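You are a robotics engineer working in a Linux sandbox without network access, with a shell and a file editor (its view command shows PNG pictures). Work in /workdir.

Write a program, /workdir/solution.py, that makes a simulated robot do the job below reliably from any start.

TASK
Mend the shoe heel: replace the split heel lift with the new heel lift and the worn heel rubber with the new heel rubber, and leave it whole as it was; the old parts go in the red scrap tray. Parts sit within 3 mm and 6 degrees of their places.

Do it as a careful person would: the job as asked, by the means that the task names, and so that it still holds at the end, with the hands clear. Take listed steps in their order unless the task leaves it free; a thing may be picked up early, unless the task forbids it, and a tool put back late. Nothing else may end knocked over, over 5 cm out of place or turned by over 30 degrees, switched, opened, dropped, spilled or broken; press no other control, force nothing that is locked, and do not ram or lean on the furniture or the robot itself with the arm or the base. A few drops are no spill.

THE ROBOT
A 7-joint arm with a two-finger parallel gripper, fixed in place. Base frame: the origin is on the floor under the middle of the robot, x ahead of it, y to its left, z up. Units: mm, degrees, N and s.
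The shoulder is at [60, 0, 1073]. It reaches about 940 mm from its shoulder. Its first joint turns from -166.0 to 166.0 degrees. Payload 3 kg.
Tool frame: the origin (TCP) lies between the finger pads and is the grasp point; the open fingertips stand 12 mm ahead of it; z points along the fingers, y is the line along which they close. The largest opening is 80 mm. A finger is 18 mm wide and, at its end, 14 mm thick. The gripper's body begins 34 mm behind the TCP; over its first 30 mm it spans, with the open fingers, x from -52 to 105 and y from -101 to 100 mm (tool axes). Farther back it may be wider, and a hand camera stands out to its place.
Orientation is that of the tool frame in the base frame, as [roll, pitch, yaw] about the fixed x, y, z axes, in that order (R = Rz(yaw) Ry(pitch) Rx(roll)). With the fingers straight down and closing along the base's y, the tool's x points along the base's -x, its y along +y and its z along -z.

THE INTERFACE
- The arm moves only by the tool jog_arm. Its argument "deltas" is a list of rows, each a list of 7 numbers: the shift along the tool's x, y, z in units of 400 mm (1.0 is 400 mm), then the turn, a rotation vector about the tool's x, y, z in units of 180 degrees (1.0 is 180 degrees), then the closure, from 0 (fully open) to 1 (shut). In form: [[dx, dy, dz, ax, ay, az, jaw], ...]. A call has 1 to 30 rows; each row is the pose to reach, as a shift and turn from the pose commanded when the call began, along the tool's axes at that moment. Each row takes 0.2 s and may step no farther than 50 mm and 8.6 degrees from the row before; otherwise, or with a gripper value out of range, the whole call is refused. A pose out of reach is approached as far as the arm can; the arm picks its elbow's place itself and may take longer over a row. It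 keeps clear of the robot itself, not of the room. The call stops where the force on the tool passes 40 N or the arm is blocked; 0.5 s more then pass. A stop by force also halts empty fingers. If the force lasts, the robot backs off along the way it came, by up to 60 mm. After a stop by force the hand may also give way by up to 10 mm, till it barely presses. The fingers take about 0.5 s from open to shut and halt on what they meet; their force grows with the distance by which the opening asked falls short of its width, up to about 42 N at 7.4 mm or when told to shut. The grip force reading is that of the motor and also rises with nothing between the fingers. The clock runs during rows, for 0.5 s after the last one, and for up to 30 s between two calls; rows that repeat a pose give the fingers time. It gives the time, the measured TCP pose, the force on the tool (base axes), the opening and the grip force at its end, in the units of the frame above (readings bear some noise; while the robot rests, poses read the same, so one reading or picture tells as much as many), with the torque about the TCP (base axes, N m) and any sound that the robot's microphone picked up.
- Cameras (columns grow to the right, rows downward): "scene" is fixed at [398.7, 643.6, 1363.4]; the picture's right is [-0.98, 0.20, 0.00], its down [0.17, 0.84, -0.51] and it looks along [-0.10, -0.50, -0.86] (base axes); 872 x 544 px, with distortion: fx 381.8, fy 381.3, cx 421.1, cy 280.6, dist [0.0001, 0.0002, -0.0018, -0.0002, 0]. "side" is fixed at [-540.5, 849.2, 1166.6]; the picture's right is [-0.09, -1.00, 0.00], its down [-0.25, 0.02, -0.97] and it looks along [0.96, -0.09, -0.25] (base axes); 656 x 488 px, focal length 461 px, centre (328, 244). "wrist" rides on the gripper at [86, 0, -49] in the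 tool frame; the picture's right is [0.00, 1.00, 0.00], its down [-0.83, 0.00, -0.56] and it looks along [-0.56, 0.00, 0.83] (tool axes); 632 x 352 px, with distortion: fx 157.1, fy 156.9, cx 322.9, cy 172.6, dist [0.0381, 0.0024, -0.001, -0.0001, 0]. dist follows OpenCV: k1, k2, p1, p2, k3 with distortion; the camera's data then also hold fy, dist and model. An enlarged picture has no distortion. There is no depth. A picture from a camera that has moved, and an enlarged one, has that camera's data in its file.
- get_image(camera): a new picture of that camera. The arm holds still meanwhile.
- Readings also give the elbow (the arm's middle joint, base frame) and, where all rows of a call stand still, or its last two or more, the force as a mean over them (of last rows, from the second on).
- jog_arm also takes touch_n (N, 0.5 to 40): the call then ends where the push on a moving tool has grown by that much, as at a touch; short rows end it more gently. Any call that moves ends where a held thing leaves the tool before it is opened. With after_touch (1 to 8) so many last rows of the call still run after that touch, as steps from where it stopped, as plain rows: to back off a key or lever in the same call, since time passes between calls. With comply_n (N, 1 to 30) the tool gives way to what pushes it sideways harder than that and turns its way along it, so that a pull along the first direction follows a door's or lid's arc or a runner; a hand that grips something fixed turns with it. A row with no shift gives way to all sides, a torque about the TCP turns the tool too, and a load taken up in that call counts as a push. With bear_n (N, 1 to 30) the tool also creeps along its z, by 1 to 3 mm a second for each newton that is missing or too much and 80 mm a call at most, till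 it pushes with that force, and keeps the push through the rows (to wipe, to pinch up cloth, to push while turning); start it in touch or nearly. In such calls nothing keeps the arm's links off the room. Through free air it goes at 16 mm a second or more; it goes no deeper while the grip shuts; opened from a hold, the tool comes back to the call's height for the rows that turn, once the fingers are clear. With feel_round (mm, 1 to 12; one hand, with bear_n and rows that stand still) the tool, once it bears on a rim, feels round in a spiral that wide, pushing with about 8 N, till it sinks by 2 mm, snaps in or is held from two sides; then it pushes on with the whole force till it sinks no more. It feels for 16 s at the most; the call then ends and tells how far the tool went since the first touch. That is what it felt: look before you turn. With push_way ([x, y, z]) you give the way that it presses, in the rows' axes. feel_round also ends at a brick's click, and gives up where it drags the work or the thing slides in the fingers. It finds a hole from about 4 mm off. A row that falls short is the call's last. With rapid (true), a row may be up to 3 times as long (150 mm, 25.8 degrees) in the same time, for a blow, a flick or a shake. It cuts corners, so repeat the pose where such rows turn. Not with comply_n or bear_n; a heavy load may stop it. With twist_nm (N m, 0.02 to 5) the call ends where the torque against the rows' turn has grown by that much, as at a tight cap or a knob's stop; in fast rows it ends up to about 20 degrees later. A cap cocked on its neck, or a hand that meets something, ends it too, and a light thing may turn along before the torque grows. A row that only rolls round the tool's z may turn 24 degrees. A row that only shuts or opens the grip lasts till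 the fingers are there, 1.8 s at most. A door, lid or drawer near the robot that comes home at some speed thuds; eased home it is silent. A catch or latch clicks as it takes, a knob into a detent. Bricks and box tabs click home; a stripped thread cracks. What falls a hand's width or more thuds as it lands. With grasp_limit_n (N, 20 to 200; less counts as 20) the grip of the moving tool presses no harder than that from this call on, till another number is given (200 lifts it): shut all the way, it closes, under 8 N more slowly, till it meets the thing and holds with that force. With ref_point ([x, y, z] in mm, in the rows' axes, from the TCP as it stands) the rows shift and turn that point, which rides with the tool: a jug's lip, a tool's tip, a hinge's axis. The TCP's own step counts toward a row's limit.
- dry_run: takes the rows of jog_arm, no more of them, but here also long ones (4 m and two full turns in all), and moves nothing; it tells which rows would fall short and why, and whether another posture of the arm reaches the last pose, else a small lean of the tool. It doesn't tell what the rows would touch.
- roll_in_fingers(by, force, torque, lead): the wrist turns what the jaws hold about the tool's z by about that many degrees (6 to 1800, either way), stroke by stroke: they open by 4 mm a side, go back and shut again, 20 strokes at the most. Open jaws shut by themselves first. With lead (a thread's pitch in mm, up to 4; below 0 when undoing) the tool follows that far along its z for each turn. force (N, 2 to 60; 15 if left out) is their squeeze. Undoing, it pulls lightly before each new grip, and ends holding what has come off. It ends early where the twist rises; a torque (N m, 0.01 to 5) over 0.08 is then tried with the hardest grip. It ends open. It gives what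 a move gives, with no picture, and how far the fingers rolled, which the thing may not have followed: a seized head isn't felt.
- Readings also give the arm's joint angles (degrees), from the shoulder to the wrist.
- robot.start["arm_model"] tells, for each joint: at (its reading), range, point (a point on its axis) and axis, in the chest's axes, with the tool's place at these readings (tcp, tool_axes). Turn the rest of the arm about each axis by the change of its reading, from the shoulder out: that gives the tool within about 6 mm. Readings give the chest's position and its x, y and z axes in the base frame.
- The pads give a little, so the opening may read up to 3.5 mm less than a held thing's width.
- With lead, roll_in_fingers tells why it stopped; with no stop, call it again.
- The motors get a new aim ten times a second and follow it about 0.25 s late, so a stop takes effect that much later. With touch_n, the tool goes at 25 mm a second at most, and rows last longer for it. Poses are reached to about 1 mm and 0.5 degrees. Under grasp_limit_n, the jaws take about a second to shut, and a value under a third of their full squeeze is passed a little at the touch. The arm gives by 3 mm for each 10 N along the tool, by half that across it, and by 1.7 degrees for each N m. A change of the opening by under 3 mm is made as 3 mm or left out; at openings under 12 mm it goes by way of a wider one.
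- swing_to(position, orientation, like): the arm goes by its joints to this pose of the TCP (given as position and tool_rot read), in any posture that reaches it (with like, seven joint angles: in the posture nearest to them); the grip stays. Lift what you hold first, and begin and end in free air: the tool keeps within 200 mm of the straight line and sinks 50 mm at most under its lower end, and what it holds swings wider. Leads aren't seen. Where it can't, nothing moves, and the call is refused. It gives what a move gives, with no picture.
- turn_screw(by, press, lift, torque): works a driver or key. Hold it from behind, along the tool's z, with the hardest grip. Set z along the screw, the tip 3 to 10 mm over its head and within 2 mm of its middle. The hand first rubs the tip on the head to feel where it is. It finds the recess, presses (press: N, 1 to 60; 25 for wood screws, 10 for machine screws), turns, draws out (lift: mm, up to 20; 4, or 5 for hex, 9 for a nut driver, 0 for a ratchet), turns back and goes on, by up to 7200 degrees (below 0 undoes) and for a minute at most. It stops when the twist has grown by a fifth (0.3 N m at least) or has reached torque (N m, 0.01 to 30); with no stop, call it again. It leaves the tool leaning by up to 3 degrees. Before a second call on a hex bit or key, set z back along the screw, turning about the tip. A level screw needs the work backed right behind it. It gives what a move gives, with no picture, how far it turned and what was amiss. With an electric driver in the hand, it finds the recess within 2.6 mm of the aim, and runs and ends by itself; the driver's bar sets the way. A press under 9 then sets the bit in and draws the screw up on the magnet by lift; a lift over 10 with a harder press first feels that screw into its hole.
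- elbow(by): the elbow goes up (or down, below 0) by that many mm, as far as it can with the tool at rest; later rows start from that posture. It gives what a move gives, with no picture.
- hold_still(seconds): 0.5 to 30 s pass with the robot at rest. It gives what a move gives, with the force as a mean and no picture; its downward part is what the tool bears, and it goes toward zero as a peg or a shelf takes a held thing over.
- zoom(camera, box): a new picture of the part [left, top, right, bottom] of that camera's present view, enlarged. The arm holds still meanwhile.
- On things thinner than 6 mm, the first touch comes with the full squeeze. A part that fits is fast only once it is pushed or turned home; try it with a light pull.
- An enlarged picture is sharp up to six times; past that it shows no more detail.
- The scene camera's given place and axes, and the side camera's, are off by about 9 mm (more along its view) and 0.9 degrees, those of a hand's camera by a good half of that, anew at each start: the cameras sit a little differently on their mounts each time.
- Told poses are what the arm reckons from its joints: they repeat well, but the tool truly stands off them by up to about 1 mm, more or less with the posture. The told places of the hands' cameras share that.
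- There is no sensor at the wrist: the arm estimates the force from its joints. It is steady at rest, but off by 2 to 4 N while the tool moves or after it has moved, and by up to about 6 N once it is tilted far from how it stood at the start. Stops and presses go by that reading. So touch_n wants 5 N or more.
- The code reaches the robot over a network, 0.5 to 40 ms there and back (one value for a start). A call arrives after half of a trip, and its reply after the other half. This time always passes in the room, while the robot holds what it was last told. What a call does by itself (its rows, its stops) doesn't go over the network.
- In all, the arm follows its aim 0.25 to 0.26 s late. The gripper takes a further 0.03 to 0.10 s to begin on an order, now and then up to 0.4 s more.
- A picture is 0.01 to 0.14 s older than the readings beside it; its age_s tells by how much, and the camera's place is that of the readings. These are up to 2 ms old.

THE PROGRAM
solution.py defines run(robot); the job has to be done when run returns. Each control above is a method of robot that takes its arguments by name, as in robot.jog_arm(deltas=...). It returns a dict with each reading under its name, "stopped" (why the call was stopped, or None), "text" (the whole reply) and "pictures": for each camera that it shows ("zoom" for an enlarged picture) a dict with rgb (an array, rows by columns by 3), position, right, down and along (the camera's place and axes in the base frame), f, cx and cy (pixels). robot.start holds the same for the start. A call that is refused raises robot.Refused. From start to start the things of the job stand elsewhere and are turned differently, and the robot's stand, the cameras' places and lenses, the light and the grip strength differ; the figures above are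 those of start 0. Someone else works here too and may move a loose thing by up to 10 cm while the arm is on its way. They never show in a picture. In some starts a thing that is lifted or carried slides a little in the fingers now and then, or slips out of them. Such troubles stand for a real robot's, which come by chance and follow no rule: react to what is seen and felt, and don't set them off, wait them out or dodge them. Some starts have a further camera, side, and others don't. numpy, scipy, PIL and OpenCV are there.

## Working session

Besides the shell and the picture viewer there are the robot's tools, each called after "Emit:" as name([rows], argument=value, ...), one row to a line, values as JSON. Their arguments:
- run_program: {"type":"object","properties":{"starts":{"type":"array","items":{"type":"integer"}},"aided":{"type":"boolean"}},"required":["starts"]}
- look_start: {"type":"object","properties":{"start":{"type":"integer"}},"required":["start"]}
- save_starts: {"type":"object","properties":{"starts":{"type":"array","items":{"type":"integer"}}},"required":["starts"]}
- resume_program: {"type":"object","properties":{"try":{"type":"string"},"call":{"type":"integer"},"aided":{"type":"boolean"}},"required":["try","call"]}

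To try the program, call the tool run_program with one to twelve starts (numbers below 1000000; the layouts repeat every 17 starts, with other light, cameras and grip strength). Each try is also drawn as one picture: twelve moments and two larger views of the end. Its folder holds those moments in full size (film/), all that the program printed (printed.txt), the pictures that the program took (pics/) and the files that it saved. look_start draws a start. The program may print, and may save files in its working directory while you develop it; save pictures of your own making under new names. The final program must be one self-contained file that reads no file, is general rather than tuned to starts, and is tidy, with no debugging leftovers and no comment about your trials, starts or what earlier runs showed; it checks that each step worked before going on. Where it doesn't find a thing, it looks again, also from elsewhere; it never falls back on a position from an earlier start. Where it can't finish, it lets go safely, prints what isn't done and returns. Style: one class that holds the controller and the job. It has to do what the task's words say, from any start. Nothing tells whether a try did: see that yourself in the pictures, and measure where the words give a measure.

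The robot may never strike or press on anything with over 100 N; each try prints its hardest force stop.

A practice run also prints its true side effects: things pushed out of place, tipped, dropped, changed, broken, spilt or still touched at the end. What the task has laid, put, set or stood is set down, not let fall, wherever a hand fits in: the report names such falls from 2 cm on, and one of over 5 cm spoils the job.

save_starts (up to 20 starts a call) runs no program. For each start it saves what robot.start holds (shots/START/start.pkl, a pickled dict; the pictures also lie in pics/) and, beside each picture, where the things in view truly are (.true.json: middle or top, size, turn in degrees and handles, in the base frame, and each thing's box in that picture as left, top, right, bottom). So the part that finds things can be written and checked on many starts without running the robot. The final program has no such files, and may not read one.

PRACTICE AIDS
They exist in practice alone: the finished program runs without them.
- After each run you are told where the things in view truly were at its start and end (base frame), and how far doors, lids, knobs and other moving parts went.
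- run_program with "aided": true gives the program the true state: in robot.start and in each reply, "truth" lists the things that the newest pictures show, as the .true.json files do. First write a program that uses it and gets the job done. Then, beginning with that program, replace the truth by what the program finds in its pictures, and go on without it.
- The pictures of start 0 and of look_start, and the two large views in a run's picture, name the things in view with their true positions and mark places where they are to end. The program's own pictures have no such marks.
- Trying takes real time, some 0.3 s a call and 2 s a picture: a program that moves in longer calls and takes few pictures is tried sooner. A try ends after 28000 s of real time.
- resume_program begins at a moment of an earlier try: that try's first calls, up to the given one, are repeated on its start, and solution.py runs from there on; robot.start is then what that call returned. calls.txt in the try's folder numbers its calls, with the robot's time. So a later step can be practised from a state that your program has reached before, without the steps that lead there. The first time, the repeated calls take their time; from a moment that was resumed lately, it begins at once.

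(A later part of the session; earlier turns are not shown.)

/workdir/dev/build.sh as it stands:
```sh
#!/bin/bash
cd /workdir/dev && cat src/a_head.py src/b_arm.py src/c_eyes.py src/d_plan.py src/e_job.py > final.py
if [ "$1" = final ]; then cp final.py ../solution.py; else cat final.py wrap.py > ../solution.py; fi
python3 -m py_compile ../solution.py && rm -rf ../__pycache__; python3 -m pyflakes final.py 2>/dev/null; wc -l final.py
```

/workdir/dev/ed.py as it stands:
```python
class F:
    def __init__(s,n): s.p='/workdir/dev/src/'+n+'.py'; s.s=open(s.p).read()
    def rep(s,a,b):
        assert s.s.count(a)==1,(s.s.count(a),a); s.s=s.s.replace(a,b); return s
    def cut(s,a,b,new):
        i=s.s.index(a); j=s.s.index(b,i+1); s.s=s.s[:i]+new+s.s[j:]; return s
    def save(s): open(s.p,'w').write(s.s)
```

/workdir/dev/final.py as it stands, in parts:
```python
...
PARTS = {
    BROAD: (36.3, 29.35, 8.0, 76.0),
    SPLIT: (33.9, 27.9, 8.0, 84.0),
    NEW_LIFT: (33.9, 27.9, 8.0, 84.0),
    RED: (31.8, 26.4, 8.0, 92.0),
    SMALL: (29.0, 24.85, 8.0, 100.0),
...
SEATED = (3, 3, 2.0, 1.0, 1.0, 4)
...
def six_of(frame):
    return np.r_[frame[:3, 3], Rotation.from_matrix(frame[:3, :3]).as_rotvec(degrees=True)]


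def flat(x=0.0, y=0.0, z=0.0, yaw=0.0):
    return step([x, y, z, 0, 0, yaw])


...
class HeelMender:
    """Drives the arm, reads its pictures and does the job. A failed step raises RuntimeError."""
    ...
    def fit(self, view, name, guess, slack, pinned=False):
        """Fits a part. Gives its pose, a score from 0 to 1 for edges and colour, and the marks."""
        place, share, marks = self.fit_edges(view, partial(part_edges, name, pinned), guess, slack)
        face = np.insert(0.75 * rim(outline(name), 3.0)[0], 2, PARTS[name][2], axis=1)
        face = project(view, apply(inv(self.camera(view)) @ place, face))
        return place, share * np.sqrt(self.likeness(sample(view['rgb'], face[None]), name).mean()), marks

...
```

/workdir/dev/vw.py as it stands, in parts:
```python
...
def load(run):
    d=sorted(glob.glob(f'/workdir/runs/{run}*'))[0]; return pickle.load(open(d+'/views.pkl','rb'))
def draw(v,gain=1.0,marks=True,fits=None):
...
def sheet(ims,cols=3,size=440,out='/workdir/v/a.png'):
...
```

View /workdir/v/a.png

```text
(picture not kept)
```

```bash
cd /workdir/dev && ./build.sh && cd ../runs && grep -B7 -E "load \[(-1.2, 0.2, -4.1|-0.1, -0.2, -4.9|-0.0, -0.1, -5.0)" 008_start5/log.txt | grep -v "spot v" | cut -c1-150; grep -B12 -E "load \[-0.5, -0.0, -6.8" 008_start14/log.txt | cut -c1-150; grep -B3 -m1 "does not show on" 008_start7/log.txt | cut -c1-150; cd ../dev; python3 tints.py 008 | cut -c1-90
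```

```text
1130 final.py
   load [-1.2, 0.2, -4.1, 1.3, 0.0, -1.0]
--
 plan_parking  -> (-195.0 -10.0 0.0 y-0.0 p0.0 r0.0) 0.2s
   #76 t123 n10 (-193.2 -10.4 129.8 y0.1 p-0.6 r-0.2) F [0.4, 0.2, -1.3] w 51.8 g 42.1 
   truth red lift (-198.4 -10.2 116.4 y0.1 p0.0 r0.0)tilt3
 SET_DOWN (-195.0 -10.0 0.0 y-0.0 p0.0 r0.0) 65.80
  CHECK_LOAD 
   fit v19 red heel lift (-195.4 -9.8 115.0 y-0.0 p-0.1 r0.1) -> [(-196.1 -10.4 113.1 y-0.7 p-1.5 r1.3) 0.30] 0.0s
   load [-0.1, -0.2, -4.9, 0.2, -4.2, -0.0]
--
  fit_edges v30 pin_edges (-0.0 0.0 0.0 y-0.0 p0.0 r0.0) -> [(-0.2 -0.3 -0.0 y-0.0 p0.0 r0.0) 0.90] 0.0s
    #134 t223 n4 (2.4 0.0 155.9 y-0.1 p0.0 r0.3) F [-0.8, 0.7, -0.5] w 54.6 g 41.7 
    #135 t224 n7 (2.7 0.0 139.2 y-0.1 p0.0 r0.3) F [-0.3, 0.2, 0.2] w 54.6 g 41.1 
  CHECK_LOAD 
     truth new lift (-3.3 0.0 125.4 y0.1 p0.0 r0.0)tilt5
   fit v31 new heel lift (0.1 -0.4 124.2 y-0.2 p0.2 r0.0) -> [(0.1 -0.6 122.6 y0.5 p-0.8 r-0.6) 0.31] 0.0s
   load [-0.0, -0.1, -5.0, 0.2, -4.9, -0.1]
    #37 t64 n10 (251.1 -34.4 199.6 y-0.1 p0.0 r-0.1) F [-2.2, 1.5, -0.4] w 45.9 g 38.9 
    truth worn rubber (247.3 -34.0 188.1 y0.0 p0.0 r0.0)tilt1
  matches v11 tray [[55.0, -85.0], [55. -> [[1.87 (305.6 -34.4 28.0 y-0.0 p0.0 r0.0)]] 0.2s
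  matches v11 tray [[55.0, -85.0], [55. -> [[1.86 (305.6 -34.4 28.0 y-0.0 p0.0 r0.0)]] 0.1s
 plan_scrapping  -> (305.6 -70.4 4.0 y45.0 p0.0 r0.0) 0.6s
   #39 t69 n16 (306.9 -68.2 87.2 y44.8 p-0.5 r-0.2) F [1.2, 2.6, 0.5] w 45.9 g 39.0 
 SET_DOWN (305.6 -70.4 4.0 y45.0 p0.0 r0.0) 51.90
  CHECK_LOAD 
     truth worn rubber (303.9 -70.8 72.1 y45.0 p0.0 r0.0)tilt3
   fit v12 worn heel rubber (305.2 -70.1 73.2 y44.9 p-0.3 r0.4) -> [(304.9 -72.8 71.8 y45.5 p-2.5 r-0.8) 0.32] 0.0s
   spot v12 worn heel rubber (305.2 -70.1 73.2 y44.9 p-0.3 r0.4) -> [(302.4 -72.3 76.8 y45.1 p-5.9 r-0.3) 0.41] 0.3s
   spot v12 worn heel rubber (306.0 -69.4 72.8 y44.8 p11.7 r0.4) -> [(305.0 -70.1 66.3 y44.8 p3.2 r-0.1) 0.85] 0.3s
   load [-0.5, -0.0, -6.8, -0.4, -3.8, -0.1]
   truth small lift (-15.0 -97.5 4.0 y-90.2 p0.0 r0.0)
 fit v17 red heel lift (-0.0 0.0 92.0 y-0.0 p0.0 r0.0) -> [(-0.8 -0.5 91.3 y-0.2 p3.1 r0.4) 0.75] 0.0s
 fit v17 split heel lift (-0.0 0.0 84.0 y-0.0 p0.0 r0.0) -> [(-0.6 -0.4 86.3 y0.0 p-1.4 r0.2) 0.00] 0.0s
 !! the red heel lift does not show on the heel
broad heel lift   heel   7 [ 0.8  -0.75 -0.86  0.78  0.73] [ 0.94 -0.31 -0.23  1.    0.96]
new heel lift     hand  17 [ 0.51 -1.08 -0.06  0.83  0.59] [ 0.62 -0.47  0.47  0.99  0.99]
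new heel lift     heel  10 [ 0.5  -0.64  0.3   0.73  0.79] [ 0.6  -0.4   0.8   1.    0.99]
new heel lift     mat   16 [ 0.47 -0.65  0.26  0.83  0.72] [ 0.6  -0.32  1.06  1.    1.  ]
new heel rubber   hand  16 [-0.06  0.06 -2.43  0.8   0.8 ] [ 0.51  0.32 -1.33  0.98  0.98]
new heel rubber   heel   8 [ 0.16  0.18 -1.96  1.    0.95] [ 0.47  0.24 -1.06  1.    1.  ]
new heel rubber   mat   20 [ 0.12 -0.17 -2.27  0.74  0.76] [ 0.57  0.3  -0.99  1.    1.  ]
red heel lift     hand  15 [ 1.24 -0.5  -0.76  0.89  0.89] [ 1.58 -0.27 -0.26  0.98  0.98]
red heel lift     heel  17 [ 1.31 -0.8  -0.39  0.79  0.65] [ 1.48 -0.39  0.09  1.    1.  ]
red heel lift     mat    9 [ 1.27 -0.68 -0.28  0.8   0.87] [ 1.45 -0.26  0.27  1.    1.  ]
small heel lift   hand  16 [ 0.3  -0.29  0.11  0.87  0.83] [ 0.41 -0.16  0.66  1.    1.  ]
small heel lift   heel  14 [ 0.29 -0.2   0.56  0.79  0.79] [ 0.39 -0.14  0.91  1.    1.  ]
small heel lift   mat    5 [ 0.3  -0.19  0.52  0.99  1.  ] [ 0.39 -0.15  0.93  1.    1.  ]
split heel lift   hand   6 [ 0.32 -0.21 -0.52  0.86  0.68] [ 0.41 -0.03  0.03  0.9   0.85]
split heel lift   heel   6 [ 0.28 -0.1  -0.22  0.76  0.76] [ 0.34 -0.    0.36  0.99  0.97]
split heel lift   tray  10 [ 0.3  -0.08 -0.18  0.68  0.68] [0.36 0.01 0.47 0.83 0.87] 
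worn heel rubber  hand   6 [ 0.32 -0.23 -0.69  0.7   0.65] [ 0.42  0.02 -0.01  0.97  0.9 ]
worn heel rubber  heel  42 [ 0.24 -0.01 -0.24  0.82  0.89] [0.32 0.05 0.56 1.   1.  ] ((0.
worn heel rubber  tray  10 [ 0.24 -0.18 -0.45  0.81  0.74] [0.41 0.04 0.4  1.   1.  ] 
```

```bash
cd /workdir/dev && cat > t11.py <<'E'
from vw import *
import collections
np.set_printoptions(precision=2,suppress=True,linewidth=170)
m=HeelMender.__new__(HeelMender)
S=collections.defaultdict(list);ims=[]
for d in sorted(sum([glob.glob('/workdir/runs/%s*'%a) for a in sys.argv[1:]],[])):
    try: V=pickle.load(open(d+'/views.pkl','rb'))
    except Exception: continue
    for v in V:
        if not v.get('fits') or not v['fits'][0][4]: continue
        v['rgb']=cv2.GaussianBlur(v['raw'].astype(np.float32),(0,0),0.8)
        f=v['fits'][0];n=f[0];m.mount=f[3];m.mat_tint=f[5];H=v['heel']
        seat=H@flat(z=PARTS[n][3])
        r=[m.fit(v,n,seat,sl,True) for sl in (SEATED,(2,2,.3,.2,.2,3),(1,1,.1,.1,.1,1.5))]
        S[n].append([x[1] for x in r]+[abs(six_of(inv(seat)@r[1][0])[:2]).max()])
        wrong=max(m.fit(v,o,H@flat(z=PARTS[o][3]),(2,2,.3,.2,.2,3),True)[1] for o in PARTS if o!=n)
        S[n][-1].append(wrong)
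        if r[1][1]<0.72: print(d[-10:],v['id'],n,np.array(S[n][-1]));ims.append(draw(v,1.5,fits=[(n,r[1][0],r[1][1],m.mount,True,0)])[:,120:510])
for k in S: a=np.array(S[k]);print('%-17s %3d'%(k,len(a)),a.min(0),np.median(a,0),a.max(0)[3:])
if ims: sheet(ims[:6],3)
E
python3 t11.py 006 007 008
```

```text
006_start6 43 new heel rubber [0.69 0.67 0.64 0.63 0.05]
007_start1 14 small heel lift [0.8  0.69 0.63 0.7  0.75]
007_start1 17 red heel lift [0.8  0.64 0.64 0.98 0.06]
007_start2 14 small heel lift [1.   0.6  0.58 1.01 0.64]
007_start2 33 new heel lift [0.77 0.71 0.69 0.55 0.11]
007_start2 42 new heel lift [0.79 0.71 0.65 0.53 0.13]
008_start1 14 small heel lift [0.79 0.69 0.66 1.04 0.76]
008_start1 17 red heel lift [0.78 0.61 0.62 0.97 0.02]
008_start1 28 new heel lift [0.79 0.71 0.65 0.75 0.31]
008_start1 37 red heel lift [0.99 0.62 0.62 0.39 0.  ]
008_start1 43 small heel lift [0.82 0.7  0.65 0.56 0.76]
008_start1 46 small heel lift [0.81 0.7  0.65 0.69 0.73]
08_start14 17 red heel lift [0.76 0.62 0.63 1.16 0.05]
08_start14 28 new heel lift [0.79 0.72 0.69 0.86 0.1 ]
08_start14 42 new heel lift [0.8  0.71 0.65 0.66 0.09]
008_start7 17 red heel lift [0.75 0.61 0.61 0.87 0.  ]
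008_start7 18 red heel lift [0.75 0.6  0.6  0.82 0.  ]
worn heel rubber   11 [0.99 0.98 0.95 0.09 0.35] [0.99 0.99 1.   0.24 0.45] [0.37 0.54]
small heel lift    27 [0.79 0.6  0.58 0.03 0.41] [1.   1.   1.   0.51 0.6 ] [1.04 0.77]
red heel lift      30 [0.65 0.6  0.6  0.08 0.  ] [0.98 0.92 0.9  0.43 0.05] [1.21 0.12]
split heel lift    11 [0.76 0.75 0.66 0.09 0.28] [0.97 0.97 0.84 0.41 0.34] [0.87 0.43]
broad heel lift    11 [0.73 0.74 0.69 0.16 0.21] [0.86 0.77 0.8  0.4  0.26] [0.72 0.48]
new heel lift      18 [0.77 0.71 0.65 0.24 0.09] [0.98 0.98 0.98 0.54 0.19] [1.03 0.36]
new heel rubber    14 [0.69 0.67 0.54 0.04 0.  ] [1.   1.   1.   0.25 0.01] [0.63 0.33]
```

View /workdir/v/a.png

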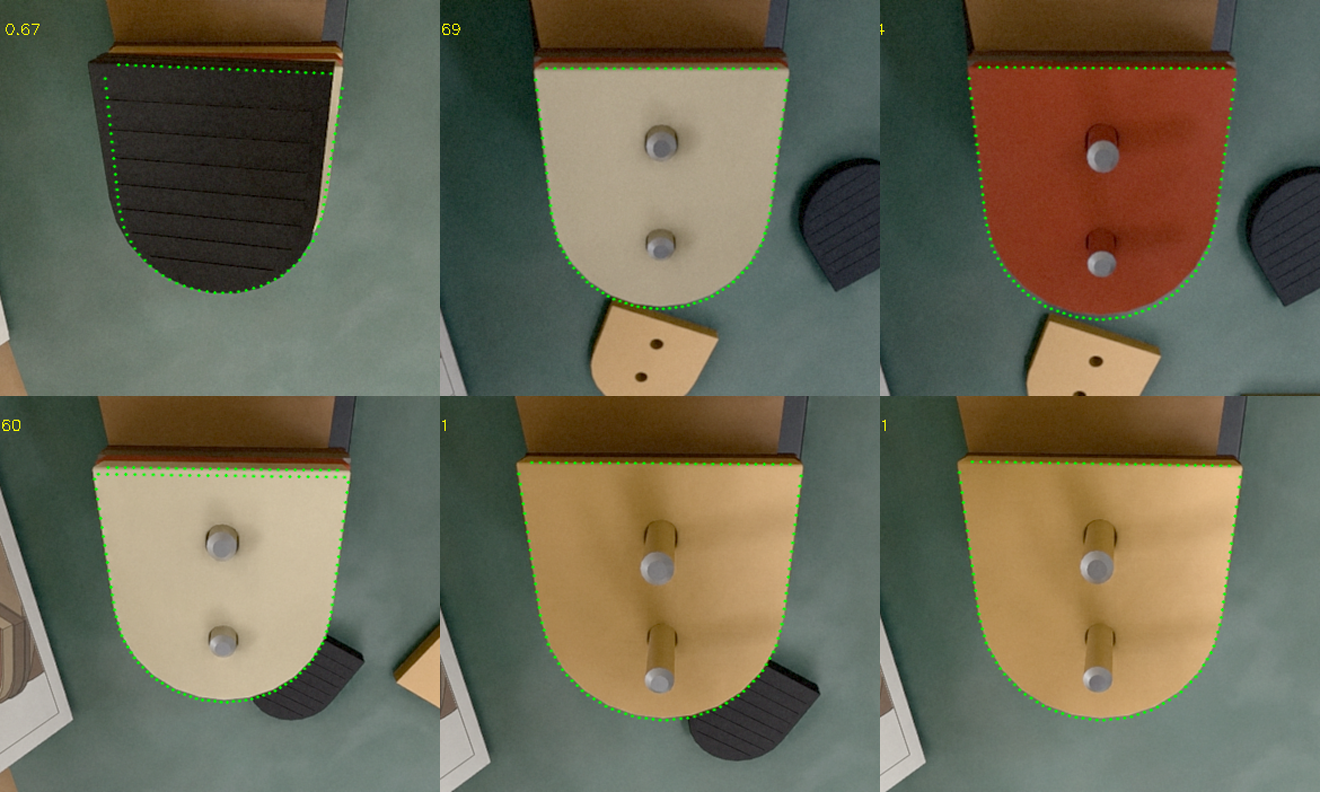

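```bash
cd /workdir/dev && python3 - <<'E'
from ed import F
f=F('c_eyes')
f.rep("for reach in (3.0, 2.0, 1.4, 1.0, 0.8):","for reach in np.minimum((3.0, 2.0, 1.4, 1.0, 0.8), slack[0]):")
f.save()
E
./build.sh; sed -i 's/for sl in (SEATED,(2,2,.3,.2,.2,3),(1,1,.1,.1,.1,1.5))/for sl in ((1.4,1.4,1,.5,.5,2),(1,1,1,.5,.5,2),(.7,.7,1,.5,.5,2))/; s/PARTS\[o\]\[3\]),(2,2,.3,.2,.2,3)/PARTS[o][3]),(1,1,1,.5,.5,2)/' t11.py; python3 t11.py 006 007 008
```

```text
1130 final.py
006_start6 41 small heel lift [1.   0.65 1.   0.73 0.71]
006_start6 43 new heel rubber [0.69 0.68 0.68 0.61 0.05]
008_start1 37 red heel lift [0.48 0.47 0.62 0.44 0.08]
008_start1 41 red heel lift [0.58 0.56 0.58 0.5  0.01]
008_start7 39 red heel lift [0.62 0.59 0.38 0.75 0.  ]
worn heel rubber   11 [0.98 0.99 0.99 0.07 0.35] [1.   1.   0.99 0.24 0.46] [0.38 0.7 ]
small heel lift    27 [0.79 0.65 1.   0.05 0.43] [1.   1.   1.   0.41 0.6 ] [0.88 0.71]
red heel lift      30 [0.48 0.47 0.38 0.09 0.  ] [0.98 0.98 0.98 0.4  0.03] [0.77 0.11]
split heel lift    11 [0.77 0.78 0.97 0.1  0.17] [0.97 0.97 0.97 0.29 0.23] [0.55 0.43]
broad heel lift    11 [0.73 0.73 0.73 0.17 0.16] [0.84 0.84 0.81 0.4  0.23] [0.64 0.5 ]
new heel lift      18 [0.78 0.78 0.74 0.23 0.13] [0.98 0.98 0.98 0.41 0.19] [0.78 0.47]
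new heel rubber    14 [0.69 0.68 0.68 0.05 0.  ] [1.   1.   1.   0.28 0.01] [0.61 0.32]
```

```bash
cd /workdir/dev && python3 - <<'E'
s=open('t11.py').read()
s=s.replace("r=[m.fit(v,n,seat,sl,True) for sl in ((1.4,1.4,1,.5,.5,2),(1,1,1,.5,.5,2),(.7,.7,1,.5,.5,2))]","r=[ms(v,n,seat,sl) for sl in ((1.4,1.4,1,.5,.5,2),(1,1,1,.5,.5,2),(.7,.7,1,.5,.5,2))]")
s=s.replace("m.fit(v,o,H@flat(z=PARTS[o][3]),(1,1,1,.5,.5,2),True)[1]","ms(v,o,H@flat(z=PARTS[o][3]),(1,1,1,.5,.5,2))[1]")
s=s.replace("S=collections","def ms(v,n,seat,sl): return max((m.fit(v,n,seat@flat(*d),sl,True) for d in ((0,0),(1,0),(-1,0),(0,.7),(0,-.7))),key=lambda f:f[1])\nS=collections")
open('t11.py','w').write(s)
E
python3 t11.py 006 007 008
```

```text
006_start6 43 new heel rubber [0.69 0.69 0.69 0.63 0.05]
worn heel rubber   11 [0.98 0.99 0.99 0.07 0.41] [1.   1.   1.   0.24 0.47] [0.38 0.75]
small heel lift    27 [1.   1.   1.   0.05 0.54] [1.   1.   1.   0.41 0.67] [1.02 0.82]
red heel lift      30 [0.84 0.84 0.84 0.09 0.  ] [0.98 0.98 0.98 0.42 0.08] [1.55 0.14]
split heel lift    11 [0.77 0.78 0.97 0.1  0.28] [0.97 0.97 0.97 0.29 0.4 ] [0.55 0.5 ]
broad heel lift    11 [0.74 0.74 0.74 0.17 0.29] [0.89 0.89 0.89 0.41 0.46] [1.1  0.53]
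new heel lift      18 [0.98 0.98 0.98 0.34 0.13] [0.98 0.98 0.98 0.51 0.2 ] [1.06 0.55]
new heel rubber    14 [0.69 0.69 0.69 0.05 0.  ] [1.   1.   1.   0.28 0.02] [1.41 0.33]
```

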